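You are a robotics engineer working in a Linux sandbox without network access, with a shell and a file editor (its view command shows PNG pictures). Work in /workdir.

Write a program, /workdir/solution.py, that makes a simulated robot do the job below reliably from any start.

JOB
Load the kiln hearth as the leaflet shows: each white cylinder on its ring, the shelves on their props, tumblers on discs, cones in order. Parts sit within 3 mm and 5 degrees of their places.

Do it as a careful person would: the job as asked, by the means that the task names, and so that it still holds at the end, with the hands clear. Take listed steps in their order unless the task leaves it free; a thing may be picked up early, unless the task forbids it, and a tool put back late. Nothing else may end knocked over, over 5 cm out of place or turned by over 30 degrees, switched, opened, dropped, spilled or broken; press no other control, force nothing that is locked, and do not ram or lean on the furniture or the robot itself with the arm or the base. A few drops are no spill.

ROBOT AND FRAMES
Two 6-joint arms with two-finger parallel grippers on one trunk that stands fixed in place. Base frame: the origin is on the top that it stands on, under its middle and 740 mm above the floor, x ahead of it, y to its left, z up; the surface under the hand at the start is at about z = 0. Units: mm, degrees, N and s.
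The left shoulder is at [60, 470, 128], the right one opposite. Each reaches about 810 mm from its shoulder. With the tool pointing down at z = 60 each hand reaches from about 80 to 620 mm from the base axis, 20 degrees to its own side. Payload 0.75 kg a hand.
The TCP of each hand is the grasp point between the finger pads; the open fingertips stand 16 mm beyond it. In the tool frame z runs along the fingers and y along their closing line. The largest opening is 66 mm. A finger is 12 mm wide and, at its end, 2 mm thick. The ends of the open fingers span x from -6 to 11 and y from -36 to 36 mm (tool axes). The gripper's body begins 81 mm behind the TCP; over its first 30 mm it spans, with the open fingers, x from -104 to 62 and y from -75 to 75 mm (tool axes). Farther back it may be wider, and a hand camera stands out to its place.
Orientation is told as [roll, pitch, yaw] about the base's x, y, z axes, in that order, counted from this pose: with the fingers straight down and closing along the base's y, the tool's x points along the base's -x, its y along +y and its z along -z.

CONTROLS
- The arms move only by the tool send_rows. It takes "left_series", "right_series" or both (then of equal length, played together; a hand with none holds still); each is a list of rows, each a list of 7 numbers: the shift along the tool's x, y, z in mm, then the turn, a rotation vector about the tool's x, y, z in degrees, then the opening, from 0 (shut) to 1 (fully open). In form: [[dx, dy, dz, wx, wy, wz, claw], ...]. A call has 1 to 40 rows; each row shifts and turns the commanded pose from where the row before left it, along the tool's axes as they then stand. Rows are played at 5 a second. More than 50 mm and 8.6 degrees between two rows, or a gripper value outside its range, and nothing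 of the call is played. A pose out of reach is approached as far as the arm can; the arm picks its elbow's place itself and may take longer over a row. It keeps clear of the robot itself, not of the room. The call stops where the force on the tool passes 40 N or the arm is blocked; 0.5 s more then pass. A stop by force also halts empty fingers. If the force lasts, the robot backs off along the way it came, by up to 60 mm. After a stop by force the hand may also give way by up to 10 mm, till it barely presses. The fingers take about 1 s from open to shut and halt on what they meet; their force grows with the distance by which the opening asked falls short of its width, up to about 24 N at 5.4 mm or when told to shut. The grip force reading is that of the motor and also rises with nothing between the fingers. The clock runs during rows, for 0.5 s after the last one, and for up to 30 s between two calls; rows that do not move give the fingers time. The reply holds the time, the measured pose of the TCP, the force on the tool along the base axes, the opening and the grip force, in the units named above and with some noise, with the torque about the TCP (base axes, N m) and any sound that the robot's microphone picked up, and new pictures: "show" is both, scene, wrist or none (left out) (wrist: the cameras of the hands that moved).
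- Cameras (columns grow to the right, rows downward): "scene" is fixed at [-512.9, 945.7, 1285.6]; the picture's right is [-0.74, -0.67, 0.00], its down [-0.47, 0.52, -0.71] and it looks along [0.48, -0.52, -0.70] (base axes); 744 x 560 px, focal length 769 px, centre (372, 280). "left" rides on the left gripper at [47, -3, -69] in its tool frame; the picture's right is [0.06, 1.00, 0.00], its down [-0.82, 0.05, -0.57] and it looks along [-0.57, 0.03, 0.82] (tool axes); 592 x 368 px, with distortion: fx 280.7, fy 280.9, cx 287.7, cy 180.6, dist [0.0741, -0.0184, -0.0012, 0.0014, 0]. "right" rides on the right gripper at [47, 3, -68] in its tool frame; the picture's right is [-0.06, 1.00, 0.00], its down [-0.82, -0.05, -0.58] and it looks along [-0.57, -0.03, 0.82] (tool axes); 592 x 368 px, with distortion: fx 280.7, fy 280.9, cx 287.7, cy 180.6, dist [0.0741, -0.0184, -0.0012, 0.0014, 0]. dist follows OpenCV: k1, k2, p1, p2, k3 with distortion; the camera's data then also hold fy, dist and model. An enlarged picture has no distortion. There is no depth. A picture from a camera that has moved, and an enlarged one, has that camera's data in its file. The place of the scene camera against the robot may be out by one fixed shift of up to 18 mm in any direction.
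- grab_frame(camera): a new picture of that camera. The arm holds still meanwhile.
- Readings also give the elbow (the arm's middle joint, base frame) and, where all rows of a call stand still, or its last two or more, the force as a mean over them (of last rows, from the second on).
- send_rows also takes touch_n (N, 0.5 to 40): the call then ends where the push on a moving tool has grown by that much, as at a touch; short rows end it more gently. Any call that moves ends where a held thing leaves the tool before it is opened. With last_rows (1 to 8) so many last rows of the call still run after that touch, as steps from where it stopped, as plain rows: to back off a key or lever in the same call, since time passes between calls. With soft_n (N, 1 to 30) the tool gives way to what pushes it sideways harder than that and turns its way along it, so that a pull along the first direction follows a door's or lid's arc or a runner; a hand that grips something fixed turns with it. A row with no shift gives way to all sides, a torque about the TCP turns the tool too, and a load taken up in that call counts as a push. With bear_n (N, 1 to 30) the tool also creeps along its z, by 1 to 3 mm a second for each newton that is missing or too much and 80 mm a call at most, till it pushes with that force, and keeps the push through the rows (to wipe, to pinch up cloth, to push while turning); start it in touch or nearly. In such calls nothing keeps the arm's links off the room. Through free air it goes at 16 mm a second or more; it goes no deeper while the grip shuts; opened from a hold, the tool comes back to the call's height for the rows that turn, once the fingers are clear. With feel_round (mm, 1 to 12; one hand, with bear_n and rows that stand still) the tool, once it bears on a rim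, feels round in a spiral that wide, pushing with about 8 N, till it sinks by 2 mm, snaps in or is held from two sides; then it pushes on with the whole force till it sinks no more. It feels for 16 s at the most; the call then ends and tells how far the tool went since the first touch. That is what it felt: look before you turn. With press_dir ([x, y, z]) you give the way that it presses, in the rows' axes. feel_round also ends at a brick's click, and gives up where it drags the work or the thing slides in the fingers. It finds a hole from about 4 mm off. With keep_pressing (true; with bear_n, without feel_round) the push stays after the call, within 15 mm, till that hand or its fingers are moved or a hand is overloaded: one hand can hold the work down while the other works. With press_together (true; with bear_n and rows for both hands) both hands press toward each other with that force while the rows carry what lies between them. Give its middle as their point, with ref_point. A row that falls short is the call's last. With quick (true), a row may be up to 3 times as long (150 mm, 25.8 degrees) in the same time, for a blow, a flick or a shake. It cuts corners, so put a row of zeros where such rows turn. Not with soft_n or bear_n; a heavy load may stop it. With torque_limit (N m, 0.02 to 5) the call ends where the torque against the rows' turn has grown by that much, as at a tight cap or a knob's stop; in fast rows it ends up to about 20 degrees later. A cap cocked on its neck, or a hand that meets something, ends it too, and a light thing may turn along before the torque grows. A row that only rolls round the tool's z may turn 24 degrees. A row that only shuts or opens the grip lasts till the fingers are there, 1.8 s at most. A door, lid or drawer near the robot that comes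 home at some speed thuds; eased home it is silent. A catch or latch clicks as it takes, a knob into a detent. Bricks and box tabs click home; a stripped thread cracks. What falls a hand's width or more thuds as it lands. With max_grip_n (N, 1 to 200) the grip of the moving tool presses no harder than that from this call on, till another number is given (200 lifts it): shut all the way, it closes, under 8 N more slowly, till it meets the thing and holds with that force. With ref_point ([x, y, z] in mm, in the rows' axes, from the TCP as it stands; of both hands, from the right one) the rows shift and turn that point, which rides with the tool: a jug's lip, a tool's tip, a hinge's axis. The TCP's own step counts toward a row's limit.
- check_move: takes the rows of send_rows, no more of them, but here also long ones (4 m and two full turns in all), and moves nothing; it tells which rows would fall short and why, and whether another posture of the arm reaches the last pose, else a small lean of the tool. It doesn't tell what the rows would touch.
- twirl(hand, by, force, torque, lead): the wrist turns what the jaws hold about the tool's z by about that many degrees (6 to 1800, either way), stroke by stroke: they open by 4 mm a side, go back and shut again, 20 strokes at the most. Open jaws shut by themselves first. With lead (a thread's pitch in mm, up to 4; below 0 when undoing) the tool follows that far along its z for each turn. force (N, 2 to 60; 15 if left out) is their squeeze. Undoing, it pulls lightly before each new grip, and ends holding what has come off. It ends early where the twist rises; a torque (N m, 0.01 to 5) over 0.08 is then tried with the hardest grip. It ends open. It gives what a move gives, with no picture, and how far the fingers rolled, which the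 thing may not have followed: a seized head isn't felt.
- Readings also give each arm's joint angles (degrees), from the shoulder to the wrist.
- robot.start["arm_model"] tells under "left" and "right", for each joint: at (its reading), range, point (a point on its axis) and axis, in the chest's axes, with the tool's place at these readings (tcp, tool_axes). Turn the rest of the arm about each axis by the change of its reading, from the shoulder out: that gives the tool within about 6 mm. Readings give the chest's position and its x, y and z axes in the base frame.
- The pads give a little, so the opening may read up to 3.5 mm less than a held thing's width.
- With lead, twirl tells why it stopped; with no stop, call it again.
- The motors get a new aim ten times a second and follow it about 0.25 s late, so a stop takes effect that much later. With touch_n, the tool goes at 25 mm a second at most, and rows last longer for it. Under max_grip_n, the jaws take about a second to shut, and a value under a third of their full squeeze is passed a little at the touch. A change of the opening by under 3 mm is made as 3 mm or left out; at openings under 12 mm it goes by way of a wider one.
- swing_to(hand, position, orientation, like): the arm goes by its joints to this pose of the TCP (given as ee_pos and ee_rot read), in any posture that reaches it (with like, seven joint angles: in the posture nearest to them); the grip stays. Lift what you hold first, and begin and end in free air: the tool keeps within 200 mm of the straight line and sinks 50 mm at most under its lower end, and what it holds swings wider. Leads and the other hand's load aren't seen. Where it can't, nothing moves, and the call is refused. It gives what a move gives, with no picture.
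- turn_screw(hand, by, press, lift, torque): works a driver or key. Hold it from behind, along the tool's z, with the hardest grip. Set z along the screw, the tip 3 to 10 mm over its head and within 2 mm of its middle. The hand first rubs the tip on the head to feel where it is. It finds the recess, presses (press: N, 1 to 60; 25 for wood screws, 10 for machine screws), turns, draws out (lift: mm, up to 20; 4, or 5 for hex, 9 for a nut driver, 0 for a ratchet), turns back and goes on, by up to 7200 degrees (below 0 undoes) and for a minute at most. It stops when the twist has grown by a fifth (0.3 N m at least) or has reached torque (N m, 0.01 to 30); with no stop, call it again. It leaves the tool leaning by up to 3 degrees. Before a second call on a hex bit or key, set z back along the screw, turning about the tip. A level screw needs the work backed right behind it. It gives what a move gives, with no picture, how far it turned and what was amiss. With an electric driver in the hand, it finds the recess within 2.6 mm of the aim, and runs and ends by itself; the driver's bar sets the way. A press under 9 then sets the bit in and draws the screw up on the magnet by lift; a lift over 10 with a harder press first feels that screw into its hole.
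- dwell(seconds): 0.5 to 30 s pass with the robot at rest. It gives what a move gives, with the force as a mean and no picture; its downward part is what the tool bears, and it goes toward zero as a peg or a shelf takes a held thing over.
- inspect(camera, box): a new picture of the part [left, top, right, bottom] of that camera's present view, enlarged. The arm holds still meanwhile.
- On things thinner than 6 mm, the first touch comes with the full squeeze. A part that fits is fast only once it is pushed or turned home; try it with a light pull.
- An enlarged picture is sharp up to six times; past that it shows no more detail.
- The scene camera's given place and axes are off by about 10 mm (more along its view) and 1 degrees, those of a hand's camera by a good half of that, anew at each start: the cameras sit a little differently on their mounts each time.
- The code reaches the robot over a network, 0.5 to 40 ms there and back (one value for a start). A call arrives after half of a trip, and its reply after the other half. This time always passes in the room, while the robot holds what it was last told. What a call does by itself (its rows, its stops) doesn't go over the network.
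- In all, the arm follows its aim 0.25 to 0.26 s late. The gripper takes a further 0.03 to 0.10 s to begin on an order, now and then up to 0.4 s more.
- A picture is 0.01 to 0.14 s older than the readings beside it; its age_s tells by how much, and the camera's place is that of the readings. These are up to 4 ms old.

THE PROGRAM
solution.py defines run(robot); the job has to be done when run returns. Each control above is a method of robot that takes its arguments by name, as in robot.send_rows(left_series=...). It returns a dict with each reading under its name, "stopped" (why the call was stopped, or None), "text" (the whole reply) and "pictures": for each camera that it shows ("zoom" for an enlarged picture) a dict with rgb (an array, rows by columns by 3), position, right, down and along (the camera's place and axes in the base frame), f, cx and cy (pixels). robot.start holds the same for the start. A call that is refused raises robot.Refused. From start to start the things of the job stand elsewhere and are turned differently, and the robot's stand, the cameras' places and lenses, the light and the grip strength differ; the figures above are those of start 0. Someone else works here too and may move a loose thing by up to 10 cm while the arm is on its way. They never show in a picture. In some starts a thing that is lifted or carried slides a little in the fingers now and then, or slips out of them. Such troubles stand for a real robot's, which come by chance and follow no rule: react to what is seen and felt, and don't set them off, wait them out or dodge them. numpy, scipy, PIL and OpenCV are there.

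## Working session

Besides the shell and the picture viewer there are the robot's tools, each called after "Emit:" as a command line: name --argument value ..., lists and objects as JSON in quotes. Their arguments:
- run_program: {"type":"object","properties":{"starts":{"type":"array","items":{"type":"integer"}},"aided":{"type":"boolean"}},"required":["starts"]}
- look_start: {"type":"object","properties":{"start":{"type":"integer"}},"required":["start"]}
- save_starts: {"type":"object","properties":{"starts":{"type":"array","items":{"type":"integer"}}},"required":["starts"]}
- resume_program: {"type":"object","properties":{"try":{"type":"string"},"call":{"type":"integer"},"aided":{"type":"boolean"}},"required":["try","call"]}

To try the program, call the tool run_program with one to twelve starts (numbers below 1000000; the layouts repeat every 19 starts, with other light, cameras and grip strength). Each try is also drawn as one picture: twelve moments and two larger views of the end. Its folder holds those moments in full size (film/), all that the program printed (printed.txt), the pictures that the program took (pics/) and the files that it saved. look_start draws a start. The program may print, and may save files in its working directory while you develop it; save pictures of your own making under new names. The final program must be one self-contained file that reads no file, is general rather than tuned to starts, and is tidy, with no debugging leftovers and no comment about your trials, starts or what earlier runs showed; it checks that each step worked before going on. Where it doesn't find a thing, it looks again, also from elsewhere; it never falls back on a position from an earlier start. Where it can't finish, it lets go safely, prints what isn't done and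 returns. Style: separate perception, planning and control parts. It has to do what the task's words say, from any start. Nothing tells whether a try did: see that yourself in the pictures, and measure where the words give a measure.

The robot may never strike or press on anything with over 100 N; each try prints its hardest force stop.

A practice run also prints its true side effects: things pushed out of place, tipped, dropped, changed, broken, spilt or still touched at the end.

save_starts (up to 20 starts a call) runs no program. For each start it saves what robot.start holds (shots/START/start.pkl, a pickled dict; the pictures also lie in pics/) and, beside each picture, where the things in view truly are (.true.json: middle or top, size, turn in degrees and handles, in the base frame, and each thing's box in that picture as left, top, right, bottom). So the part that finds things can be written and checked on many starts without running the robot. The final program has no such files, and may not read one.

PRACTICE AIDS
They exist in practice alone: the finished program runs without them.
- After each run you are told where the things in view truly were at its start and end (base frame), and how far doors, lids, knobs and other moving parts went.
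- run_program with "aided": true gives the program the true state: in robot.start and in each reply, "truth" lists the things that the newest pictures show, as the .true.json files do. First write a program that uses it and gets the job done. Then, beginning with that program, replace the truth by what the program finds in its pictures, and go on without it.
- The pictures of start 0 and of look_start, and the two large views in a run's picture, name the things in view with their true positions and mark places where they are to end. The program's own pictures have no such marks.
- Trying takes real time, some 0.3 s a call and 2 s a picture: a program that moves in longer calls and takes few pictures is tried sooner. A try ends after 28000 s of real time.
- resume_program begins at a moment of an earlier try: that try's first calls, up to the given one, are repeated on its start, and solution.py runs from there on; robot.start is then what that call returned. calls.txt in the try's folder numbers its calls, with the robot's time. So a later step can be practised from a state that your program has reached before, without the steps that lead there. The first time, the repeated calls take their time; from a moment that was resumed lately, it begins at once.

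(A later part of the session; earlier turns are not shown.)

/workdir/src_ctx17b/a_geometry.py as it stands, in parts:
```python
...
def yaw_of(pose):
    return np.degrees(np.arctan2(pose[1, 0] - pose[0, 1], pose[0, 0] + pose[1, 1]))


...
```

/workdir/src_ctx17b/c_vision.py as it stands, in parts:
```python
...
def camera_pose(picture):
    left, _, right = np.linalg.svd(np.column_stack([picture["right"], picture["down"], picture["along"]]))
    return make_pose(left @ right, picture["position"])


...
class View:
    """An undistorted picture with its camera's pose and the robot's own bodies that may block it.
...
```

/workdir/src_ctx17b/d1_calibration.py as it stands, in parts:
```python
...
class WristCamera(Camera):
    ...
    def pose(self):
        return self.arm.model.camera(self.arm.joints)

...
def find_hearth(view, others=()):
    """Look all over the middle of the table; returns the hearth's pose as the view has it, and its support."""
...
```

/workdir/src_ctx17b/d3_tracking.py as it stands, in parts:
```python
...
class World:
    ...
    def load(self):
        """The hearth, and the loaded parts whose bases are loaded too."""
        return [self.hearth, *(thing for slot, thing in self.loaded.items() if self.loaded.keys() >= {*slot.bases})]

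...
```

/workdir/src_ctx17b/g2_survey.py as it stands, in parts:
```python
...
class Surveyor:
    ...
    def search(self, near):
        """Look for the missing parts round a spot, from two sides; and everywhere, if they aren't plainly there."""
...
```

Emit:
run_program --starts '[380,381,383,392,394,396,385,390,395,397,393,382]'

```text
start 380: the program ran to its end; ended at 1242 s after 1065 calls; force stops 0; side effects: none; picture: runs/056_start380/film.png
truly, at the start (base frame, mm): kiln hearth middle [354.0, 47.0, 23.0], turned -89.0 degrees; shelf prop middle [250.0, 415.0, 22.0], turned -114.0 degrees; shelf prop middle [215.0, 125.0, 38.0], turned -172.0 degrees; shelf prop middle [298.0, 231.0, 47.0], turned -95.0 degrees; shelf prop middle [273.0, 323.0, 22.0], turned 153.0 degrees; narrow porcelain cylinder middle [415.0, -370.0, 39.0], turned 114.0 degrees; medium porcelain cylinder middle [199.0, -461.0, 27.0], turned 112.0 degrees; wide porcelain cylinder middle [465.0, -180.0, 33.0], turned -90.0 degrees; kiln shelf middle [462.0, 325.0, 22.0], turned -90.0 degrees; firing disc middle [307.0, -148.0, 13.0], turned -86.0 degrees; dipped tumbler middle [503.0, -371.0, 35.0], turned -103.0 degrees; kiln shelf middle [372.0, 325.0, 22.0], turned -90.0 degrees; firing disc middle [380.0, -141.0, 13.0], turned -106.0 degrees; dipped tumbler middle [382.0, -262.0, 35.0], turned -90.0 degrees; cone plaque middle [148.0, -322.0, 7.0], turned 53.0 degrees; witness cone middle [95.0, -178.0, 30.0], turned -40.0 degrees
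truly, at the end (base frame, mm): kiln hearth middle [354.0, 47.0, 23.0], turned -89.0 degrees; shelf prop middle [325.0, 140.0, 79.0], turned -89.0 degrees; shelf prop middle [329.0, -48.0, 79.0], turned -89.0 degrees; shelf prop middle [414.0, -45.0, 79.0], turned -89.0 degrees; shelf prop middle [411.0, 142.0, 79.0], turned 91.0 degrees; narrow porcelain cylinder middle [326.0, 86.0, 76.0], turned 129.0 degrees; medium porcelain cylinder middle [326.0, 12.0, 73.0], turned 77.0 degrees; wide porcelain cylinder middle [413.0, 48.0, 70.0], turned -103.0 degrees; kiln shelf middle [327.0, 47.0, 121.0], turned -89.0 degrees; firing disc middle [412.0, 103.0, 130.0], turned -56.0 degrees; dipped tumbler middle [410.0, 104.0, 160.0], turned -124.0 degrees; kiln shelf middle [413.0, 48.0, 121.0], turned -89.0 degrees; firing disc middle [413.0, -8.0, 130.0], turned -167.0 degrees; dipped tumbler middle [413.0, -7.0, 160.0], turned -148.0 degrees; cone plaque middle [325.0, 87.0, 133.0], turned -90.0 degrees; witness cone middle [328.0, 121.0, 161.0], turned -90.0 degrees
loaded 18

start 381: the program ran to its end; ended at 1150 s after 983 calls; force stops 0; side effects: none; picture: runs/056_start381/film.png
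truly, at the start (base frame, mm): kiln hearth middle [280.0, -113.0, 23.0], turned -93.0 degrees; shelf prop middle [249.0, 270.0, 47.0], turned -126.0 degrees; shelf prop middle [102.0, 160.0, 38.0], turned -15.0 degrees; shelf prop middle [181.0, 171.0, 47.0], turned -72.0 degrees; shelf prop middle [94.0, 255.0, 38.0], turned 10.0 degrees; narrow porcelain cylinder middle [109.0, -598.0, 30.0], turned -173.0 degrees; medium porcelain cylinder middle [592.0, -568.0, 27.0], turned 4.0 degrees; wide porcelain cylinder middle [255.0, -451.0, 33.0], turned 5.0 degrees; kiln shelf middle [412.0, 175.0, 22.0], turned -90.0 degrees; firing disc middle [62.0, -321.0, 4.0], turned -156.0 degrees; dipped tumbler middle [344.0, -351.0, 35.0], turned -169.0 degrees; kiln shelf middle [322.0, 175.0, 22.0], turned -90.0 degrees; firing disc middle [501.0, -464.0, 4.0], turned 176.0 degrees; dipped tumbler middle [332.0, -412.0, 35.0], turned -90.0 degrees; cone plaque middle [253.0, -347.0, 16.0], turned -66.0 degrees; witness cone middle [361.0, -587.0, 2.0], turned -175.0 degrees
truly, at the end (base frame, mm): kiln hearth middle [280.0, -113.0, 23.0], turned -93.0 degrees; shelf prop middle [248.0, -204.0, 79.0], turned -93.0 degrees; shelf prop middle [258.0, -17.0, 79.0], turned 87.0 degrees; shelf prop middle [333.0, -210.0, 79.0], turned -93.0 degrees; shelf prop middle [343.0, -21.0, 79.0], turned 87.0 degrees; narrow porcelain cylinder middle [254.0, -71.0, 76.0], turned 159.0 degrees; medium porcelain cylinder middle [251.0, -145.0, 73.0], turned 133.0 degrees; wide porcelain cylinder middle [338.0, -116.0, 70.0], turned -58.0 degrees; kiln shelf middle [339.0, -116.0, 121.0], turned -93.0 degrees; firing disc middle [335.0, -171.0, 130.0], turned 57.0 degrees; dipped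 tumbler middle [342.0, -60.0, 160.0], turned -178.0 degrees; kiln shelf middle [253.0, -111.0, 121.0], turned -93.0 degrees; firing disc middle [342.0, -60.0, 130.0], turned -103.0 degrees; dipped tumbler middle [336.0, -170.0, 160.0], turned -60.0 degrees; cone plaque middle [254.0, -70.0, 133.0], turned -93.0 degrees; witness cone middle [260.0, -36.0, 161.0], turned -94.0 degrees
loaded 18

start 383: the program ran to its end; ended at 1228 s after 1073 calls; force stops 0; side effects: none; picture: runs/056_start383/film.png
truly, at the start (base frame, mm): kiln hearth middle [351.0, -69.0, 23.0], turned -89.0 degrees; shelf prop middle [161.0, 20.0, 38.0], turned -53.0 degrees; shelf prop middle [290.0, 74.0, 40.0], turned -85.0 degrees; shelf prop middle [174.0, 215.0, 38.0], turned 98.0 degrees; shelf prop middle [151.0, 283.0, 38.0], turned -152.0 degrees; narrow porcelain cylinder middle [295.0, -410.0, 39.0], turned -151.0 degrees; medium porcelain cylinder middle [675.0, -423.0, 27.0], turned 66.0 degrees; wide porcelain cylinder middle [246.0, -523.0, 25.0], turned 122.0 degrees; kiln shelf middle [462.0, 225.0, 22.0], turned -90.0 degrees; firing disc middle [111.0, -288.0, 4.0], turned 86.0 degrees; dipped tumbler middle [440.0, -303.0, 35.0], turned 103.0 degrees; kiln shelf middle [372.0, 225.0, 22.0], turned -90.0 degrees; firing disc middle [578.0, -458.0, 4.0], turned 50.0 degrees; dipped tumbler middle [382.0, -362.0, 35.0], turned -90.0 degrees; cone plaque middle [452.0, -238.0, 16.0], turned 179.0 degrees; witness cone middle [393.0, -451.0, 39.0], turned -5.0 degrees
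truly, at the end (base frame, mm): kiln hearth middle [351.0, -69.0, 23.0], turned -89.0 degrees; shelf prop middle [324.0, -163.0, 79.0], turned -90.0 degrees; shelf prop middle [411.0, -162.0, 79.0], turned -89.0 degrees; shelf prop middle [408.0, 26.0, 79.0], turned -90.0 degrees; shelf prop middle [323.0, 25.0, 79.0], turned 90.0 degrees; narrow porcelain cylinder middle [324.0, -30.0, 76.0], turned 123.0 degrees; medium porcelain cylinder middle [325.0, -104.0, 73.0], turned 111.0 degrees; wide porcelain cylinder middle [410.0, -68.0, 70.0], turned -27.0 degrees; kiln shelf middle [324.0, -70.0, 121.0], turned -90.0 degrees; firing disc middle [409.0, -15.0, 130.0], turned -13.0 degrees; dipped tumbler middle [409.0, -15.0, 160.0], turned 85.0 degrees; kiln shelf middle [410.0, -68.0, 121.0], turned -89.0 degrees; firing disc middle [410.0, -124.0, 130.0], turned 90.0 degrees; dipped tumbler middle [411.0, -124.0, 160.0], turned -84.0 degrees; cone plaque middle [324.0, -30.0, 133.0], turned -89.0 degrees; witness cone middle [321.0, 1.0, 161.0], turned 150.0 degrees
loaded 18

start 392: the program ran to its end; ended at 1103 s after 939 calls; force stops 0; side effects: none; picture: runs/056_start392/film.png
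truly, at the start (base frame, mm): kiln hearth middle [341.0, 12.0, 23.0], turned -91.0 degrees; shelf prop middle [263.0, 452.0, 47.0], turned -45.0 degrees; shelf prop middle [281.0, 296.0, 47.0], turned 73.0 degrees; shelf prop middle [165.0, 154.0, 38.0], turned 52.0 degrees; shelf prop middle [161.0, 369.0, 38.0], turned -140.0 degrees; narrow porcelain cylinder middle [405.0, -358.0, 39.0], turned -171.0 degrees; medium porcelain cylinder middle [443.0, -238.0, 36.0], turned 168.0 degrees; wide porcelain cylinder middle [562.0, -410.0, 24.0], turned 110.0 degrees; kiln shelf middle [462.0, 325.0, 22.0], turned -90.0 degrees; firing disc middle [524.0, -260.0, 9.0], turned -96.0 degrees; dipped tumbler middle [196.0, -249.0, 30.0], turned 104.0 degrees; kiln shelf middle [372.0, 325.0, 22.0], turned -90.0 degrees; firing disc middle [283.0, -189.0, 13.0], turned -9.0 degrees; dipped tumbler middle [382.0, -262.0, 35.0], turned -90.0 degrees; cone plaque middle [92.0, -244.0, 7.0], turned -83.0 degrees; witness cone middle [170.0, -175.0, 2.0], turned 103.0 degrees
truly, at the end (base frame, mm): kiln hearth middle [341.0, 12.0, 23.0], turned -91.0 degrees; shelf prop middle [400.0, 105.0, 79.0], turned 88.0 degrees; shelf prop middle [396.0, -84.0, 79.0], turned 89.0 degrees; shelf prop middle [311.0, -82.0, 79.0], turned 89.0 degrees; shelf prop middle [316.0, 106.0, 79.0], turned -91.0 degrees; narrow porcelain cylinder middle [314.0, 52.0, 76.0], turned 157.0 degrees; medium porcelain cylinder middle [313.0, -22.0, 73.0], turned 121.0 degrees; wide porcelain cylinder middle [398.0, 11.0, 70.0], turned 155.0 degrees; kiln shelf middle [314.0, 12.0, 121.0], turned -91.0 degrees; firing disc middle [399.0, 66.0, 130.0], turned 20.0 degrees; dipped tumbler middle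 [398.0, 66.0, 160.0], turned -33.0 degrees; kiln shelf middle [399.0, 11.0, 121.0], turned -91.0 degrees; firing disc middle [397.0, -44.0, 130.0], turned -49.0 degrees; dipped tumbler middle [398.0, -44.0, 160.0], turned -16.0 degrees; cone plaque middle [313.0, 52.0, 133.0], turned -92.0 degrees; witness cone middle [317.0, 87.0, 161.0], turned -91.0 degrees
loaded 18

start 394: the program ran to its end; ended at 1208 s after 1037 calls; force stops 0; side effects: none; picture: runs/056_start394/film.png
truly, at the start (base frame, mm): kiln hearth middle [354.0, 37.0, 23.0], turned -90.0 degrees; shelf prop middle [183.0, 375.0, 38.0], turned -77.0 degrees; shelf prop middle [159.0, 196.0, 38.0], turned 100.0 degrees; shelf prop middle [290.0, 351.0, 47.0], turned 174.0 degrees; narrow porcelain cylinder middle [499.0, -442.0, 30.0], turned -65.0 degrees; medium porcelain cylinder middle [465.0, -350.0, 36.0], turned -90.0 degrees; wide porcelain cylinder middle [314.0, -266.0, 33.0], turned -77.0 degrees; kiln shelf middle [462.0, 325.0, 22.0], turned -90.0 degrees; firing disc middle [463.0, -274.0, 13.0], turned 86.0 degrees; dipped tumbler middle [382.0, -177.0, 35.0], turned -90.0 degrees; kiln shelf middle [372.0, 325.0, 22.0], turned -90.0 degrees; firing disc middle [369.0, -421.0, 4.0], turned 74.0 degrees; dipped tumbler middle [382.0, -262.0, 35.0], turned -90.0 degrees; cone plaque middle [185.0, -328.0, 12.0], turned 114.0 degrees; witness cone middle [88.0, -187.0, 30.0], turned 152.0 degrees; witness cone middle [410.0, -329.0, 39.0], turned 115.0 degrees
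truly, at the end (base frame, mm): kiln hearth middle [354.0, 37.0, 23.0], turned -90.0 degrees; shelf prop middle [326.0, 131.0, 79.0], turned 90.0 degrees; shelf prop middle [326.0, -57.0, 79.0], turned 90.0 degrees; shelf prop middle [412.0, 131.0, 79.0], turned -90.0 degrees; shelf prop middle [411.0, -57.0, 79.0], turned -90.0 degrees; narrow porcelain cylinder middle [326.0, 77.0, 76.0], turned -35.0 degrees; medium porcelain cylinder middle [326.0, 3.0, 73.0], turned -105.0 degrees; wide porcelain cylinder middle [412.0, 37.0, 70.0], turned 169.0 degrees; kiln shelf middle [326.0, 37.0, 121.0], turned -90.0 degrees; firing disc middle [411.0, -18.0, 130.0], turned 28.0 degrees; dipped tumbler middle [411.0, 91.0, 160.0], turned -30.0 degrees; kiln shelf middle [412.0, 36.0, 121.0], turned -90.0 degrees; firing disc middle [411.0, 91.0, 130.0], turned 30.0 degrees; dipped tumbler middle [412.0, -18.0, 160.0], turned 166.0 degrees; cone plaque middle [325.0, 77.0, 133.0], turned -90.0 degrees; witness cone middle [323.0, 113.0, 161.0], turned 32.0 degrees
loaded 18

start 396: the program ran to its end; ended at 1135 s after 939 calls; force stops 0; side effects: none; picture: runs/056_start396/film.png
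truly, at the start (base frame, mm): kiln hearth middle [356.0, 36.0, 23.0], turned -87.0 degrees; shelf prop middle [293.0, 250.0, 47.0], turned -142.0 degrees; shelf prop middle [161.0, 336.0, 38.0], turned 56.0 degrees; shelf prop middle [205.0, 129.0, 38.0], turned 17.0 degrees; shelf prop middle [251.0, 340.0, 47.0], turned 52.0 degrees; narrow porcelain cylinder middle [503.0, -350.0, 39.0], turned -57.0 degrees; medium porcelain cylinder middle [434.0, -411.0, 32.0], turned -85.0 degrees; wide porcelain cylinder middle [490.0, -256.0, 33.0], turned 48.0 degrees; kiln shelf middle [462.0, 325.0, 22.0], turned -90.0 degrees; firing disc middle [94.0, -190.0, 4.0], turned 135.0 degrees; dipped tumbler middle [337.0, -194.0, 35.0], turned -7.0 degrees; kiln shelf middle [372.0, 325.0, 22.0], turned -90.0 degrees; firing disc middle [309.0, -464.0, 4.0], turned 116.0 degrees; dipped tumbler middle [382.0, -262.0, 35.0], turned -90.0 degrees; cone plaque middle [254.0, -215.0, 16.0], turned 86.0 degrees; witness cone middle [191.0, -466.0, 30.0], turned -169.0 degrees
truly, at the end (base frame, mm): kiln hearth middle [356.0, 36.0, 23.0], turned -87.0 degrees; shelf prop middle [410.0, 133.0, 79.0], turned 93.0 degrees; shelf prop middle [325.0, 128.0, 79.0], turned 93.0 degrees; shelf prop middle [420.0, -56.0, 79.0], turned -87.0 degrees; shelf prop middle [333.0, -60.0, 79.0], turned 93.0 degrees; narrow porcelain cylinder middle [326.0, 75.0, 76.0], turned -28.0 degrees; medium porcelain cylinder middle [330.0, 1.0, 73.0], turned 94.0 degrees; wide porcelain cylinder middle [415.0, 39.0, 70.0], turned 67.0 degrees; kiln shelf middle [329.0, 35.0, 121.0], turned -87.0 degrees; firing disc middle [417.0, -16.0, 130.0], turned 73.0 degrees; dipped tumbler middle [412.0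, 94.0, 160.0], turned 16.0 degrees; kiln shelf middle [414.0, 39.0, 121.0], turned -87.0 degrees; firing disc middle [411.0, 94.0, 130.0], turned -58.0 degrees; dipped tumbler middle [417.0, -16.0, 160.0], turned -15.0 degrees; cone plaque middle [326.0, 75.0, 133.0], turned -87.0 degrees; witness cone middle [323.0, 110.0, 161.0], turned 33.0 degrees
loaded 18

start 385: the program ran to its end; ended at 89 s after 40 calls; force stops 0; side effects: none; picture: runs/056_start385/film.png
truly, at the start (base frame, mm): kiln hearth middle [340.0, 27.0, 23.0], turned -92.0 degrees; shelf prop middle [272.0, 420.0, 47.0], turned 76.0 degrees; shelf prop middle [198.0, 537.0, 38.0], turned 162.0 degrees; shelf prop middle [298.0, 225.0, 47.0], turned 4.0 degrees; narrow porcelain cylinder middle [163.0, -167.0, 18.0], turned 88.0 degrees; medium porcelain cylinder middle [638.0, -259.0, 27.0], turned -88.0 degrees; wide porcelain cylinder middle [390.0, -154.0, 33.0], turned 0.0 degrees; kiln shelf middle [462.0, 325.0, 22.0], turned -90.0 degrees; firing disc middle [288.0, -216.0, 13.0], turned 31.0 degrees; dipped tumbler middle [567.0, -250.0, 26.0], turned -62.0 degrees; kiln shelf middle [372.0, 325.0, 22.0], turned -90.0 degrees; firing disc middle [442.0, -352.0, 13.0], turned 57.0 degrees; dipped tumbler middle [382.0, -262.0, 35.0], turned -90.0 degrees; cone plaque middle [96.0, -194.0, 7.0], turned -119.0 degrees; witness cone middle [411.0, -207.0, 39.0], turned 145.0 degrees; witness cone middle [459.0, -285.0, 39.0], turned -153.0 degrees
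truly, at the end (base frame, mm): kiln hearth middle [340.0, 27.0, 23.0], turned -92.0 degrees; shelf prop middle [168.0, 243.0, 13.0], turned -117.0 degrees; shelf prop middle [272.0, 420.0, 47.0], turned 76.0 degrees; shelf prop middle [198.0, 537.0, 38.0], turned 162.0 degrees; shelf prop middle [298.0, 225.0, 47.0], turned 4.0 degrees; narrow porcelain cylinder middle [163.0, -167.0, 18.0], turned 88.0 degrees; medium porcelain cylinder middle [638.0, -259.0, 27.0], turned -88.0 degrees; wide porcelain cylinder middle [390.0, -154.0, 33.0], turned 0.0 degrees; kiln shelf middle [462.0, 325.0, 22.0], turned -90.0 degrees; firing disc middle [288.0, -216.0, 13.0], turned 31.0 degrees; dipped tumbler middle [567.0, -250.0, 26.0], turned -62.0 degrees; kiln shelf middle [372.0, 325.0, 22.0], turned -90.0 degrees; firing disc middle [442.0, -352.0, 13.0], turned 57.0 degrees; dipped tumbler middle [382.0, -262.0, 35.0], turned -90.0 degrees; cone plaque middle [96.0, -194.0, 7.0], turned -119.0 degrees; witness cone middle [459.0, -285.0, 39.0], turned -153.0 degrees
ene()
                     ~~~~~~~~~~~~~~~~~~~~~^^
  File "/workdir/src/g2_survey.py", line 28, in sight_from_scene
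    raise Trouble("the hearth was not found")
lib.Trouble: the hearth was not found

loaded 0

start 390: the program ran to its end; ended at 1683 s after 1330 calls; force stops 0; side effects: none; picture: runs/056_start390/film.png
truly, at the start (base frame, mm): kiln hearth middle [343.0, 90.0, 23.0], turned -92.0 degrees; shelf prop middle [239.0, 598.0, 38.0], turned -9.0 degrees; shelf prop middle [142.0, 357.0, 38.0], turned 80.0 degrees; shelf prop middle [296.0, 253.0, 47.0], turned -86.0 degrees; shelf prop middle [200.0, 126.0, 38.0], turned 173.0 degrees; narrow porcelain cylinder middle [300.0, -294.0, 39.0], turned -6.0 degrees; medium porcelain cylinder middle [174.0, -356.0, 27.0], turned 143.0 degrees; wide porcelain cylinder middle [414.0, -390.0, 24.0], turned -5.0 degrees; kiln shelf middle [462.0, 375.0, 22.0], turned -90.0 degrees; firing disc middle [99.0, -184.0, 4.0], turned 47.0 degrees; dipped tumbler middle [456.0, -211.0, 35.0], turned -26.0 degrees; kiln shelf middle [372.0, 375.0, 22.0], turned -90.0 degrees; firing disc middle [252.0, -385.0, 4.0], turned -86.0 degrees; dipped tumbler middle [382.0, -212.0, 35.0], turned -90.0 degrees; cone plaque middle [242.0, -137.0, 16.0], turned -90.0 degrees; witness cone middle [367.0, -59.0, 27.0], turned -176.0 degrees
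truly, at the end (base frame, mm): kiln hearth middle [343.0, 90.0, 23.0], turned -92.0 degrees; shelf prop middle [404.0, 182.0, 79.0], turned -92.0 degrees; shelf prop middle [318.0, 185.0, 79.0], turned -92.0 degrees; shelf prop middle [398.0, -6.0, 79.0], turned -92.0 degrees; shelf prop middle [311.0, -3.0, 79.0], turned -92.0 degrees; narrow porcelain cylinder middle [315.0, 130.0, 76.0], turned -38.0 degrees; medium porcelain cylinder middle [314.0, 56.0, 73.0], turned -5.0 degrees; wide porcelain cylinder middle [401.0, 88.0, 70.0], turned -95.0 degrees; kiln shelf middle [316.0, 91.0, 121.0], turned -92.0 degrees; firing disc middle [398.0, 31.0, 130.0], turned -22.0 degrees; dipped tumbler middle [404.0, 142.0, 160.0], turned -58.0 degrees; kiln shelf middle [401.0, 88.0, 121.0], turned 88.0 degrees; firing disc middle [403.0, 143.0, 130.0], turned -41.0 degrees; dipped tumbler middle [399.0, 31.0, 160.0], turned -122.0 degrees; cone plaque middle [316.0, 130.0, 133.0], turned -93.0 degrees; witness cone middle [320.0, 163.0, 161.0], turned -94.0 degrees
loaded 18

start 395: the program ran to its end; ended at 1690 s after 1461 calls; force stops 0; side effects: none; picture: runs/056_start395/film.png
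truly, at the start (base frame, mm): kiln hearth middle [326.0, 43.0, 23.0], turned -90.0 degrees; shelf prop middle [293.0, 446.0, 47.0], turned -63.0 degrees; shelf prop middle [159.0, 281.0, 38.0], turned -17.0 degrees; shelf prop middle [228.0, 517.0, 38.0], turned -48.0 degrees; shelf prop middle [262.0, 255.0, 47.0], turned 39.0 degrees; narrow porcelain cylinder middle [632.0, -401.0, 30.0], turned 141.0 degrees; medium porcelain cylinder middle [421.0, -337.0, 36.0], turned 114.0 degrees; wide porcelain cylinder middle [641.0, -291.0, 24.0], turned 166.0 degrees; kiln shelf middle [462.0, 325.0, 22.0], turned -90.0 degrees; firing disc middle [81.0, -189.0, 4.0], turned 58.0 degrees; dipped tumbler middle [283.0, -152.0, 35.0], turned 57.0 degrees; kiln shelf middle [372.0, 325.0, 22.0], turned -90.0 degrees; firing disc middle [521.0, -482.0, 4.0], turned 0.0 degrees; dipped tumbler middle [382.0, -262.0, 35.0], turned -90.0 degrees; cone plaque middle [303.0, -292.0, 16.0], turned -90.0 degrees; witness cone middle [346.0, -390.0, 39.0], turned 58.0 degrees
truly, at the end (base frame, mm): kiln hearth middle [326.0, 43.0, 23.0], turned -90.0 degrees; shelf prop middle [385.0, 136.0, 79.0], turned 90.0 degrees; shelf prop middle [297.0, -50.0, 79.0], turned 89.0 degrees; shelf prop middle [298.0, 137.0, 79.0], turned -90.0 degrees; shelf prop middle [383.0, -52.0, 79.0], turned 89.0 degrees; narrow porcelain cylinder middle [298.0, 82.0, 76.0], turned -165.0 degrees; medium porcelain cylinder middle [298.0, 9.0, 73.0], turned 114.0 degrees; wide porcelain cylinder middle [384.0, 42.0, 70.0], turned -151.0 degrees; kiln shelf middle [384.0, 44.0, 121.0], turned 90.0 degrees; firing disc middle [383.0, -12.0, 130.0], turned -3.0 degrees; dipped tumbler middle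 [383.0, 98.0, 160.0], turned -57.0 degrees; kiln shelf middle [298.0, 41.0, 121.0], turned -90.0 degrees; firing disc middle [383.0, 99.0, 130.0], turned 105.0 degrees; dipped tumbler middle [383.0, -12.0, 160.0], turned -4.0 degrees; cone plaque middle [297.0, 83.0, 133.0], turned -90.0 degrees; witness cone middle [296.0, 119.0, 161.0], turned 29.0 degrees
loaded 18

start 397: the program ran to its end; ended at 1211 s after 1056 calls; force stops 0; side effects: none; picture: runs/056_start397/film.png
truly, at the start (base frame, mm): kiln hearth middle [367.0, -66.0, 23.0], turned -93.0 degrees; shelf prop middle [291.0, 233.0, 47.0], turned 117.0 degrees; shelf prop middle [300.0, 156.0, 47.0], turned 27.0 degrees; shelf prop middle [155.0, 307.0, 38.0], turned 151.0 degrees; shelf prop middle [163.0, 69.0, 38.0], turned -32.0 degrees; narrow porcelain cylinder middle [447.0, -560.0, 30.0], turned -48.0 degrees; medium porcelain cylinder middle [220.0, -557.0, 27.0], turned 178.0 degrees; wide porcelain cylinder middle [114.0, -281.0, 24.0], turned 116.0 degrees; kiln shelf middle [462.0, 225.0, 22.0], turned -90.0 degrees; firing disc middle [567.0, -470.0, 4.0], turned 78.0 degrees; dipped tumbler middle [192.0, -389.0, 30.0], turned 172.0 degrees; kiln shelf middle [372.0, 225.0, 22.0], turned -90.0 degrees; firing disc middle [440.0, -272.0, 13.0], turned -155.0 degrees; dipped tumbler middle [382.0, -362.0, 35.0], turned -90.0 degrees; cone plaque middle [268.0, -266.0, 16.0], turned 116.0 degrees; witness cone middle [586.0, -333.0, 30.0], turned -45.0 degrees
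truly, at the end (base frame, mm): kiln hearth middle [367.0, -66.0, 23.0], turned -93.0 degrees; shelf prop middle [432.0, 24.0, 79.0], turned -93.0 degrees; shelf prop middle [334.0, -158.0, 79.0], turned 86.0 degrees; shelf prop middle [345.0, 29.0, 79.0], turned -93.0 degrees; shelf prop middle [419.0, -163.0, 79.0], turned -93.0 degrees; narrow porcelain cylinder middle [342.0, -24.0, 76.0], turned 72.0 degrees; medium porcelain cylinder middle [338.0, -98.0, 73.0], turned 124.0 degrees; wide porcelain cylinder middle [426.0, -70.0, 70.0], turned 39.0 degrees; kiln shelf middle [424.0, -70.0, 121.0], turned -93.0 degrees; firing disc middle [421.0, -125.0, 130.0], turned 129.0 degrees; dipped tumbler middle [429.0, -15.0, 160.0], turned 59.0 degrees; kiln shelf middle [340.0, -65.0, 121.0], turned -93.0 degrees; firing disc middle [428.0, -15.0, 130.0], turned -141.0 degrees; dipped tumbler middle [422.0, -125.0, 160.0], turned -93.0 degrees; cone plaque middle [342.0, -26.0, 133.0], turned -93.0 degrees; witness cone middle [346.0, 7.0, 161.0], turned -93.0 degrees
loaded 18

start 393: the program ran to its end; ended at 1188 s after 997 calls; force stops 0; side effects: none; picture: runs/056_start393/film.png
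truly, at the start (base frame, mm): kiln hearth middle [357.0, -67.0, 23.0], turned -84.0 degrees; shelf prop middle [309.0, 335.0, 47.0], turned -15.0 degrees; shelf prop middle [163.0, 355.0, 38.0], turned 111.0 degrees; shelf prop middle [178.0, 176.0, 38.0], turned -135.0 degrees; shelf prop middle [300.0, 207.0, 47.0], turned -30.0 degrees; narrow porcelain cylinder middle [298.0, -469.0, 39.0], turned 37.0 degrees; medium porcelain cylinder middle [283.0, -568.0, 27.0], turned -97.0 degrees; wide porcelain cylinder middle [601.0, -494.0, 24.0], turned -56.0 degrees; kiln shelf middle [462.0, 225.0, 22.0], turned -90.0 degrees; firing disc middle [315.0, -338.0, 13.0], turned 82.0 degrees; dipped tumbler middle [626.0, -351.0, 26.0], turned -3.0 degrees; kiln shelf middle [372.0, 225.0, 22.0], turned -90.0 degrees; firing disc middle [502.0, -583.0, 4.0], turned -155.0 degrees; dipped tumbler middle [382.0, -362.0, 35.0], turned -90.0 degrees; cone plaque middle [200.0, -306.0, 13.0], turned -65.0 degrees; witness cone middle [84.0, -278.0, 30.0], turned -49.0 degrees
truly, at the end (base frame, mm): kiln hearth middle [357.0, -67.0, 23.0], turned -84.0 degrees; shelf prop middle [406.0, 34.0, 79.0], turned 96.0 degrees; shelf prop middle [320.0, 24.0, 79.0], turned -84.0 degrees; shelf prop middle [341.0, -162.0, 79.0], turned -84.0 degrees; shelf prop middle [426.0, -153.0, 79.0], turned -83.0 degrees; narrow porcelain cylinder middle [326.0, -32.0, 76.0], turned -42.0 degrees; medium porcelain cylinder middle [334.0, -103.0, 73.0], turned -27.0 degrees; wide porcelain cylinder middle [416.0, -59.0, 70.0], turned -8.0 degrees; kiln shelf middle [415.0, -60.0, 121.0], turned -84.0 degrees; firing disc middle [409.0, -6.0, 130.0], turned -123.0 degrees; dipped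 tumbler middle [409.0, -5.0, 160.0], turned 34.0 degrees; kiln shelf middle [330.0, -70.0, 121.0], turned -84.0 degrees; firing disc middle [420.0, -114.0, 130.0], turned -105.0 degrees; dipped tumbler middle [421.0, -114.0, 160.0], turned -115.0 degrees; cone plaque middle [325.0, -30.0, 133.0], turned -84.0 degrees; witness cone middle [321.0, 1.0, 161.0], turned 156.0 degrees
loaded 18

start 382: the program ran to its end; ended at 722 s after 635 calls; force stops 0; side effects: none; picture: runs/056_start382/film.png
truly, at the start (base frame, mm): kiln hearth middle [357.0, 36.0, 23.0], turned -92.0 degrees; shelf prop middle [168.0, 314.0, 38.0], turned -113.0 degrees; shelf prop middle [199.0, 129.0, 38.0], turned -17.0 degrees; shelf prop middle [200.0, 349.0, 38.0], turned -180.0 degrees; shelf prop middle [272.0, 274.0, 47.0], turned 83.0 degrees; narrow porcelain cylinder middle [583.0, -307.0, 30.0], turned -55.0 degrees; medium porcelain cylinder middle [425.0, -347.0, 36.0], turned -169.0 degrees; wide porcelain cylinder middle [312.0, -257.0, 33.0], turned -157.0 degrees; kiln shelf middle [462.0, 325.0, 22.0], turned -90.0 degrees; firing disc middle [305.0, -177.0, 13.0], turned -90.0 degrees; dipped tumbler middle [392.0, -182.0, 35.0], turned -49.0 degrees; kiln shelf middle [372.0, 325.0, 22.0], turned -90.0 degrees; firing disc middle [260.0, -435.0, 4.0], turned -120.0 degrees; dipped tumbler middle [382.0, -262.0, 35.0], turned -90.0 degrees; cone plaque middle [147.0, -184.0, 7.0], turned -130.0 degrees; witness cone middle [150.0, -314.0, 30.0], turned 62.0 degrees
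truly, at the end (base frame, mm): kiln hearth middle [357.0, 36.0, 23.0], turned -92.0 degrees; shelf prop middle [418.0, 128.0, 79.0], turned 88.0 degrees; shelf prop middle [326.0, -56.0, 79.0], turned 88.0 degrees; shelf prop middle [333.0, 130.0, 79.0], turned 88.0 degrees; shelf prop middle [412.0, -59.0, 79.0], turned 88.0 degrees; narrow porcelain cylinder middle [331.0, 77.0, 76.0], turned -14.0 degrees; medium porcelain cylinder middle [328.0, 3.0, 73.0], turned -140.0 degrees; wide porcelain cylinder middle [415.0, 35.0, 70.0], turned 108.0 degrees; kiln shelf middle [329.0, 38.0, 121.0], turned -92.0 degrees; dipped tumbler middle [392.0, -182.0, 35.0], turned -49.0 degrees; kiln shelf middle [416.0, 35.0, 121.0], turned -92.0 degrees; firing disc middle [417.0, 89.0, 130.0], turned 173.0 degrees; dipped tumbler middle [382.0, -262.0, 35.0], turned -90.0 degrees; cone plaque middle [147.0, -184.0, 7.0], turned -130.0 degrees; witness cone middle [150.0, -314.0, 30.0], turned 62.0 degrees; witness cone middle [475.0, -278.0, 39.0], turned 175.0 degrees
~~~~~~~~~~^^^^^^
  File "/workdir/src/h_job.py", line 53, in uncover
    raise Trouble(f"no {slot.kind.name} was found that the hands can take")
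lib.Trouble: no disc was found that the hands can take

loaded 10
```

```bash
cd /workdir; sort -k2 -n /tmp/mem.log | tail -2; for d in runs/056_*; do echo $d $(tail -1 $d/log.txt); done; cat runs/056_start385/log.txt | cut -c1-220; cat runs/056_start385/calls.txt | cut -c1-160 | tail -42
```

```text
08:16:23 2669 1315
08:17:23 2686 1298
runs/056_start380 [1065] END 18 t=1242 cpu=191 mem=262
runs/056_start381 [983] END 18 t=1150 cpu=196 mem=269
runs/056_start382 [635] END 10 t=722 cpu=146 mem=272
runs/056_start383 [1073] END 18 t=1228 cpu=203 mem=273
runs/056_start385 [40] END 0 t=89 cpu=9 mem=235
runs/056_start390 [1330] END 18 t=1683 cpu=270 mem=280
runs/056_start392 [939] END 18 t=1103 cpu=177 mem=266
runs/056_start393 [997] END 18 t=1188 cpu=177 mem=269
runs/056_start394 [1037] END 18 t=1208 cpu=202 mem=269
runs/056_start395 [1461] END 18 t=1690 cpu=587 mem=308
runs/056_start396 [939] END 18 t=1135 cpu=181 mem=275
runs/056_start397 [1056] END 18 t=1211 cpu=189 mem=275
[38] Traceback (most recent call last):
  File "solution.py", line 6, in run
    if job.world.table is None: job.prepare()
                                ~~~~~~~~~~~^^
  File "/workdir/src/h_job.py", line 25, in prepare
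    self.surveyor.calibrate()
    ~~~~~~~~~~~~~~~~~~~~~~~^^
  File "/workdir/src/g2_survey.py", line 55, in calibrate
    pose, sighting = self.sight_from_scene()
                     ~~~~~~~~~~~~~~~~~~~~~^^
  File "/workdir/src/g2_survey.py", line 28, in sight_from_scene
    raise Trouble("the hearth was not found")
lib.Trouble: the hearth was not found

[40] END 0 t=89 cpu=9 mem=235
1 0.8 s swing_to
2 1.5 s swing_to
3 5.1 s send_rows
4 9.8 s send_rows
5 9.8 s inspect
6 12.3 s send_rows
7 14.2 s send_rows
8 14.3 s inspect
9 16.8 s send_rows
10 20.0 s send_rows
11 20.0 s inspect
12 22.6 s send_rows
13 26.0 s send_rows
14 26.1 s inspect
15 29.8 s send_rows
16 33.6 s send_rows
17 33.6 s inspect
18 37.4 s send_rows
19 39.3 s send_rows
20 39.3 s inspect
21 43.9 s send_rows
22 47.1 s send_rows
23 47.1 s inspect
24 51.6 s send_rows
25 55.0 s send_rows
26 55.0 s inspect
27 57.5 s send_rows
28 61.2 s send_rows
29 61.2 s inspect
30 65.8 s send_rows
31 67.8 s send_rows
32 67.8 s inspect
33 71.0 s send_rows
34 74.1 s send_rows
35 74.1 s inspect
36 78.1 s send_rows
37 81.5 s send_rows
38 81.5 s inspect
39 85.1 s send_rows
40 88.9 s send_rows
```

```bash
cd /workdir; grep -v "^\[[0-9]*\]    " runs/056_start382/log.txt | cut -c1-200 | tail -75
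```

```text
[422] rear shelf: shelf at [367.84 327.87  22.  ] by left tilt 15 skew 0 cost 1.9 final True to [413.27  36.94 121.  ]
[460] RESULT rear shelf 0.6 mm 0.3 deg
[460] CHECKPOINT t=542 cpu=123 mem=272
[460] front shelf: shelf at [458.1  327.81  22.  ] by left tilt 5 skew 0 cost 1.2 final True to [327.31  39.54 121.  ]
[496] RESULT front shelf 0.5 mm 0.0 deg
[508]   check narrow cylinder 0.19 sup 0.63/32
[508]   check wide cylinder 0.22 sup 0.66/87
[508]   check medium cylinder 0.19 sup 0.58/50
[508]   check rear right prop 0.20 sup 0.71/108
[508]   check front right prop 0.31 sup 0.91/68
[508]   check rear left prop 0.18 sup 0.82/42
[508]   check front left prop 0.19 sup 0.89/60
[508]   check rear shelf 0.19 sup 0.77/473
[508]   check front shelf 0.19 sup 0.71/403
[508] CHECKPOINT t=595 cpu=128 mem=272
[508] left disc: disc at [ 260.36 -431.47    4.  ] by right tilt 40 skew 0 cost 8.0 final True to [415.27  92.12 130.  ]
[545] RESULT left disc 1.0 mm 0.0 deg
[545] CHECKPOINT t=634 cpu=131 mem=272
[545] right disc: disc at [ 303.91 -174.12   13.  ] by right tilt 20 skew 0 cost 5.4 final True to [411.62 -17.82 130.  ]
[562] STOP time_s: 659.1
left_ee_pos: [186.5, 469.3, 288.7]
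left_ee_rot: [-0.1, -6.5, -0.3]
left_wrist_force: [0.3, 0.0, 0.1]
left_wrist_torque: [-0.04, 0.04, -0.01]
left_finger_gap: 65.9
left_gripper_force: 0.0
left_joint angles: [0.1, -46.3, 0.0, 115.1, 0.2, 104.7, -0.2]
left_elbow: [-116.0, 470.1, 378.0]
right_ee_pos: [405.7, -34.4, 221.3]
right_ee_rot: [0.6, 20.1, -104.6]
right_wrist_force: [4.1, 4.6, 2.2]
right_wrist_torque: [0.05, 0.02, 0.03]
right_finger_gap: 0.0
right_gripper_force: 23.9
right_joint angles: [48.6, 28.8, 0.0, 52.2, 8.5, 80.6, 153.2]
right_elbow: [190.2, -321.9, 361.9]
right joints allow a turn about the tool's z of: [20.0, -320.0]
chest position: [0.1, 0.0, 128.0]
chest axes: [[1.0, 0.0, 0.0], [0.0, 1.0, 0.0], [0.0, 0.0, 1.0]]
stopped in row 26 (right hand): the held thing left the tool; the commanded pose is now the measured one
[562] TROUBLE the right arm stopped: stopped in row 26 (right hand): the held thing left the tool; the commanded pose is now the measured one
[563] LOST the disc slipped out
[578]   found disc [484.59 -51.46   4.07] tilt 0 sup 0.88 col 0.93
[590]   check narrow cylinder 0.12 sup 0.59/27
[590]   check wide cylinder 0.33 sup 0.71/82
[590]   check medium cylinder 0.13 sup 0.61/45
[590]   check rear right prop 0.24 sup 0.86/72
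[590]   check front right prop 0.30 sup 0.69/81
[590]   check rear left prop 0.17 sup 0.88/86
[590]   check front left prop 0.27 sup 0.86/98
[590]   check rear shelf 0.30 sup 0.80/471
[590]   check front shelf 0.22 sup 0.72/418
[590]   check left disc 0.26 sup 0.91/159
[590] CHECKPOINT t=685 cpu=136 mem=272
[590] NOTE no transfer
[605]   found disc [485.29 -51.29   4.33] tilt 1 sup 0.80 col 0.94
[605] NOTE no transfer
[620]   found disc [485.48 -51.64   4.52] tilt 1 sup 0.82 col 0.94
[620] NOTE no transfer
[635]   found disc [485.11 -51.63   4.81] tilt 1 sup 0.84 col 0.94
[635] Traceback (most recent call last):
  File "solution.py", line 7, in run
    job.work()
    ~~~~~~~~^^
  File "/workdir/src/h_job.py", line 111, in work
    self.advance(self.open_slots[0])
    ~~~~~~~~~~~~^^^^^^^^^^^^^^^^^^^^
  File "/workdir/src/h_job.py", line 80, in advance
    return self.carry_out(transfer, slot) if transfer else self.uncover(slot)
                                                           ~~~~~~~~~~~~^^^^^^
  File "/workdir/src/h_job.py", line 53, in uncover
    raise Trouble(f"no {slot.kind.name} was found that the hands can take")
lib.Trouble: no disc was found that the hands can take

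[635] END 10 t=722 cpu=146 mem=272
```

View /workdir/runs/056_start382/film.png

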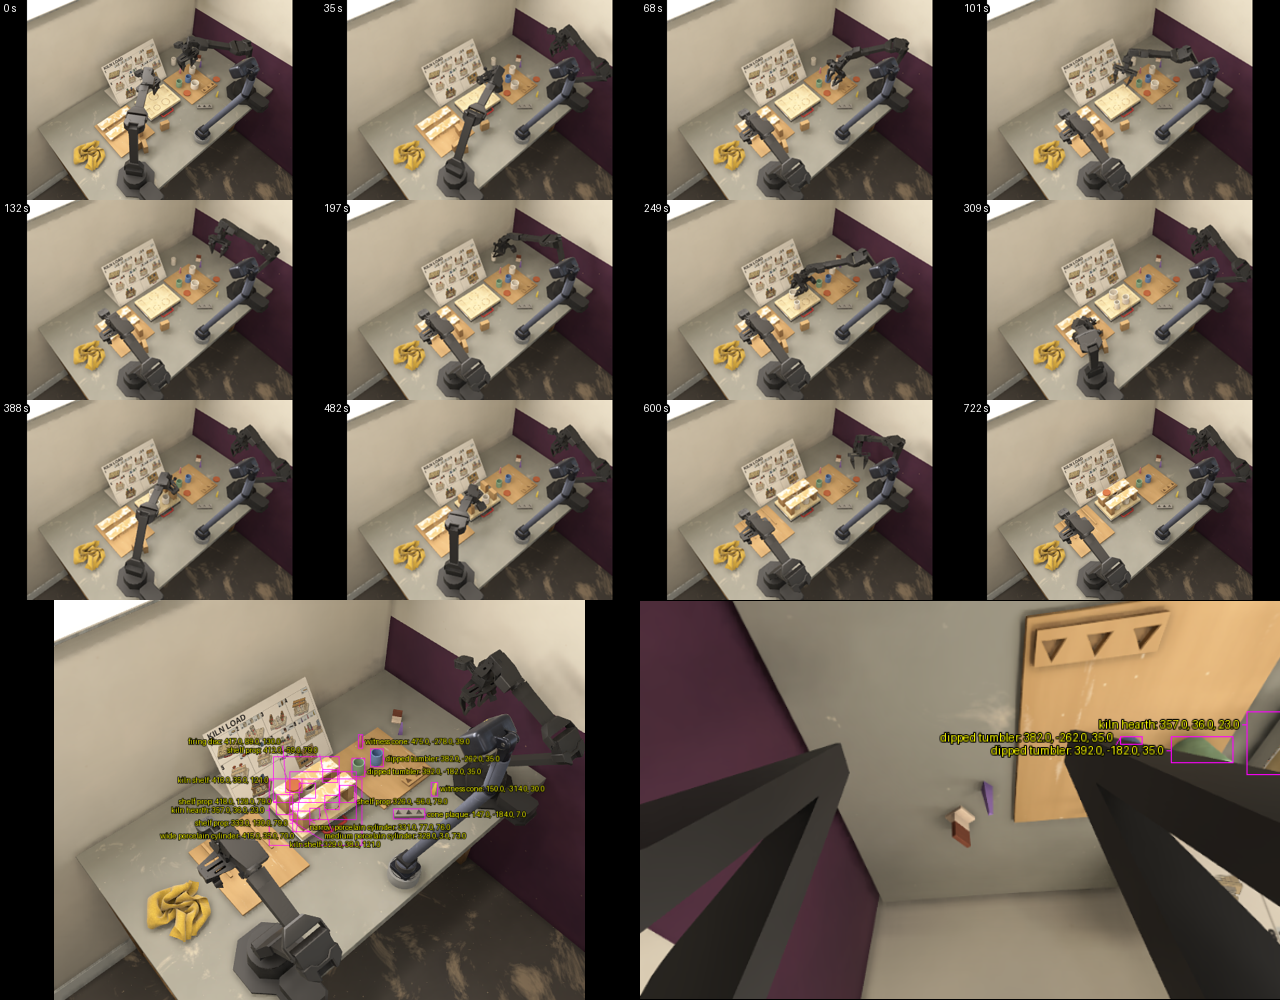

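```bash
cd /workdir; ls runs/056_start385/pics | head -30; cat > dev/h1.py <<'EOF'
from lib import *
import json,os
from PIL import Image
d=sys.argv[1]
for f in sorted(glob.glob(d+'/pics/*zoom*.png'))[:int(sys.argv[2])]:
    j=json.load(open(f[:-4]+'.json')); p={**j,'rgb':np.array(Image.open(f).convert('RGB'))}
    v=View(p,camera_pose(p),STAND); pose,s=find_hearth(v); print(os.path.basename(f),pose[:3,3],yaw_of(pose),s)
EOF
cd dev; python h1.py ../runs/056_start385 4
```

```text
000_left.json
000_left.png
000_right.json
000_right.png
000_scene.json
000_scene.png
006_zoom.json
006_zoom.png
010_zoom.json
010_zoom.png
014_zoom.json
014_zoom.png
018_zoom.json
018_zoom.png
022_zoom.json
022_zoom.png
026_zoom.json
026_zoom.png
030_zoom.json
030_zoom.png
034_zoom.json
034_zoom.png
038_zoom.json
038_zoom.png
042_zoom.json
042_zoom.png
046_zoom.json
046_zoom.png
050_zoom.json
050_zoom.png
006_zoom.png [ 431.12 -223.01   -2.83] 35.78700650079299 0.16853170323865962
010_zoom.png [386.   247.68  -0.41] 30.874407276234663 0.18091341256419968
014_zoom.png [392.32 238.92  -4.16] 11.023452219532485 0.2179058021868718
018_zoom.png [ 354.25 -222.34   -1.74] 1.2571878509887355 0.22027311477404019
```

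```bash
cd /workdir; python - <<'EOF'
import cv2,numpy as np
ims=[cv2.imread(f'runs/056_start385/pics/{n}_zoom.png') for n in ('006','018')]
cv2.imwrite('pics/m.png',np.hstack([cv2.resize(i[120:400,220:560],None,fx=2.2,fy=2.2,interpolation=cv2.INTER_CUBIC) for i in ims]))
EOF
cat runs/056_start385/pics/006_zoom.json
```

```text
{"position": [-721.7, 1938.5, 713.2], "right": [-0.8736, -0.4866, 0.0], "down": [-0.1373, 0.2464, -0.9594], "along": [0.4669, -0.8381, -0.2821], "f": 769.3, "cx": 372.0, "cy": 280.0, "age_s": 0.037}
```

View /workdir/pics/m.png

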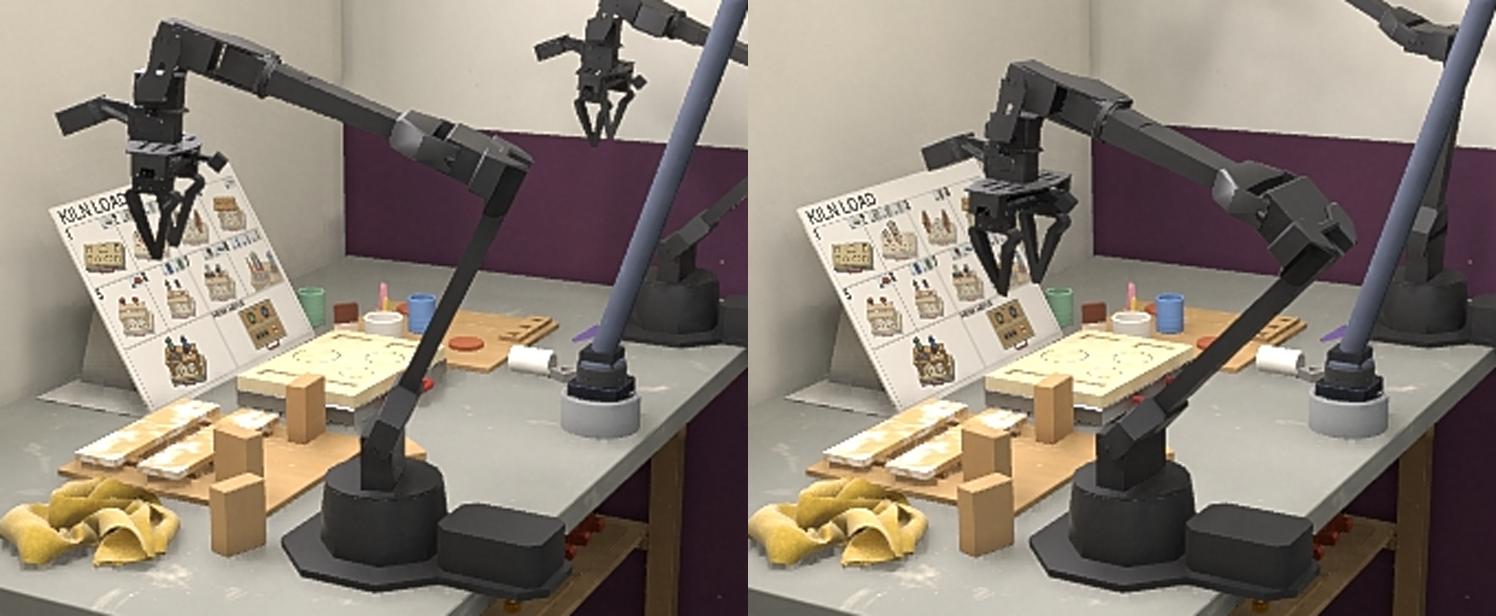

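```bash
cd /workdir; python - <<'EOF'
import glob,json,numpy as np,re
S={}
for f in glob.glob('runs/*/pics/000_scene.json')+glob.glob('shots/*/pics/*scene.json'):
    if f.endswith('true.json'): continue
    n=int(re.search(r'start(\d+)/|shots/(\d+)/',f).group(1) or re.search(r'shots/(\d+)/',f).group(1)); j=json.load(open(f)); S[n]=j
out=[]
for n,j in S.items():
    p=np.array(j['position'])-[350,0,0]; d=np.linalg.norm(p)
    out.append((np.degrees(np.arcsin(p[2]/d)),np.degrees(np.arctan2(p[1],p[0])),d,j['f'],n,n%19))
out.sort()
print(len(out))
for o in out[:24]+out[-4:]: print('elev %.0f az %.0f dist %.0f f %.0f start %d layout %d'%o)
o=np.array(out); print(np.percentile(o[:,:4],[0,5,25,50,75,95,100],axis=0).round())
print(sorted(o[:,1].round().astype(int)%360))
EOF
```

```text
103
elev 18 az 119 dist 2327 f 769 start 385 layout 5
elev 21 az 127 dist 1080 f 769 start 395 layout 15
elev 27 az 110 dist 1101 f 714 start 366 layout 5
elev 30 az 140 dist 1049 f 758 start 318 layout 14
elev 34 az 138 dist 1944 f 769 start 18 layout 18
elev 35 az 138 dist 1825 f 769 start 301 layout 16
elev 35 az 130 dist 2227 f 769 start 313 layout 9
elev 36 az 132 dist 1781 f 769 start 359 layout 17
elev 36 az 133 dist 1402 f 769 start 344 layout 2
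elev 36 az 113 dist 1881 f 769 start 338 layout 15
elev 37 az 129 dist 2250 f 769 start 355 layout 13
elev 37 az 128 dist 2293 f 769 start 364 layout 3
elev 37 az 141 dist 1407 f 769 start 345 layout 3
elev 37 az 121 dist 1760 f 769 start 17 layout 17
elev 38 az 117 dist 2428 f 769 start 322 layout 18
elev 39 az 117 dist 2299 f 769 start 312 layout 8
elev 39 az 140 dist 2319 f 769 start 383 layout 3
elev 39 az 129 dist 1804 f 769 start 331 layout 8
elev 40 az 139 dist 1771 f 769 start 317 layout 13
elev 40 az 139 dist 2310 f 769 start 302 layout 17
elev 40 az 141 dist 1054 f 700 start 340 layout 17
elev 41 az 137 dist 1352 f 769 start 332 layout 9
elev 41 az 137 dist 1428 f 769 start 375 layout 14
elev 41 az 129 dist 2266 f 769 start 336 layout 13
elev 73 az -154 dist 1202 f 563 start 373 layout 12
elev 74 az -167 dist 1125 f 621 start 380 layout 0
elev 74 az -179 dist 1495 f 769 start 16 layout 16
elev 76 az -180 dist 1143 f 603 start 377 layout 16
[[  18. -180.  758.  299.]
 [  35. -145. 1075.  510.]
 [  43.  117. 1167.  619.]
 [  52.  130. 1428.  769.]
 [  58.  138. 1831.  769.]
 [  72.  144. 2291.  769.]
 [  76.  172. 2428.  769.]]
[np.int64(110), np.int64(112), np.int64(113), np.int64(114), np.int64(117), np.int64(117), np.int64(118), np.int64(119), np.int64(121), np.int64(122), np.int64(123), np.int64(123), np.int64(123), np.int64(124), np.int64(124), np.int64(125), np.int64(126), np.int64(126), np.int64(127), np.int64(128), np.int64(128), np.int64(129), np.int64(129), np.int64(129), np.int64(129), np.int64(129), np.int64(129), np.int64(129), np.int64(130), np.int64(130), np.int64(130), np.int64(130), np.int64(131), np.int64(131), np.int64(132), np.int64(132), np.int64(132), np.int64(132), np.int64(133), np.int64(133), np.int64(133), np.int64(134), np.int64(134), np.int64(134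), np.int64(134), np.int64(134), np.int64(134), np.int64(135), np.int64(137), np.int64(137), np.int64(137), np.int64(137), np.int64(138), np.int64(138), np.int64(138), np.int64(138), np.int64(138), np.int64(138), np.int64(139), np.int64(139), np.int64(139), np.int64(139), np.int64(139), np.int64(140), np.int64(140), np.int64(140), np.int64(140), np.int64(140), np.int64(141), np.int64(141), np.int64(141), np.int64(142), np.int64(142), np.int64(143), np.int64(143), np.int64(144), np.int64(144), np.int64(144), np.int64(156), np.int64(156), np.int64(170), np.int64(172), np.int64(180), np.int64(181), np.int64(181), np.int64(193), np.int64(206), np.int64(215), np.int64(221), np.int64(225), np.int64(226), np.int64(226), np.int64(228), np.int64(229), np.int64(233), np.int64(233), np.int64(236), np.int64(237), np.int64(237), np.int64(238), np.int64(239), np.int64(241), np.int64(243)]
```

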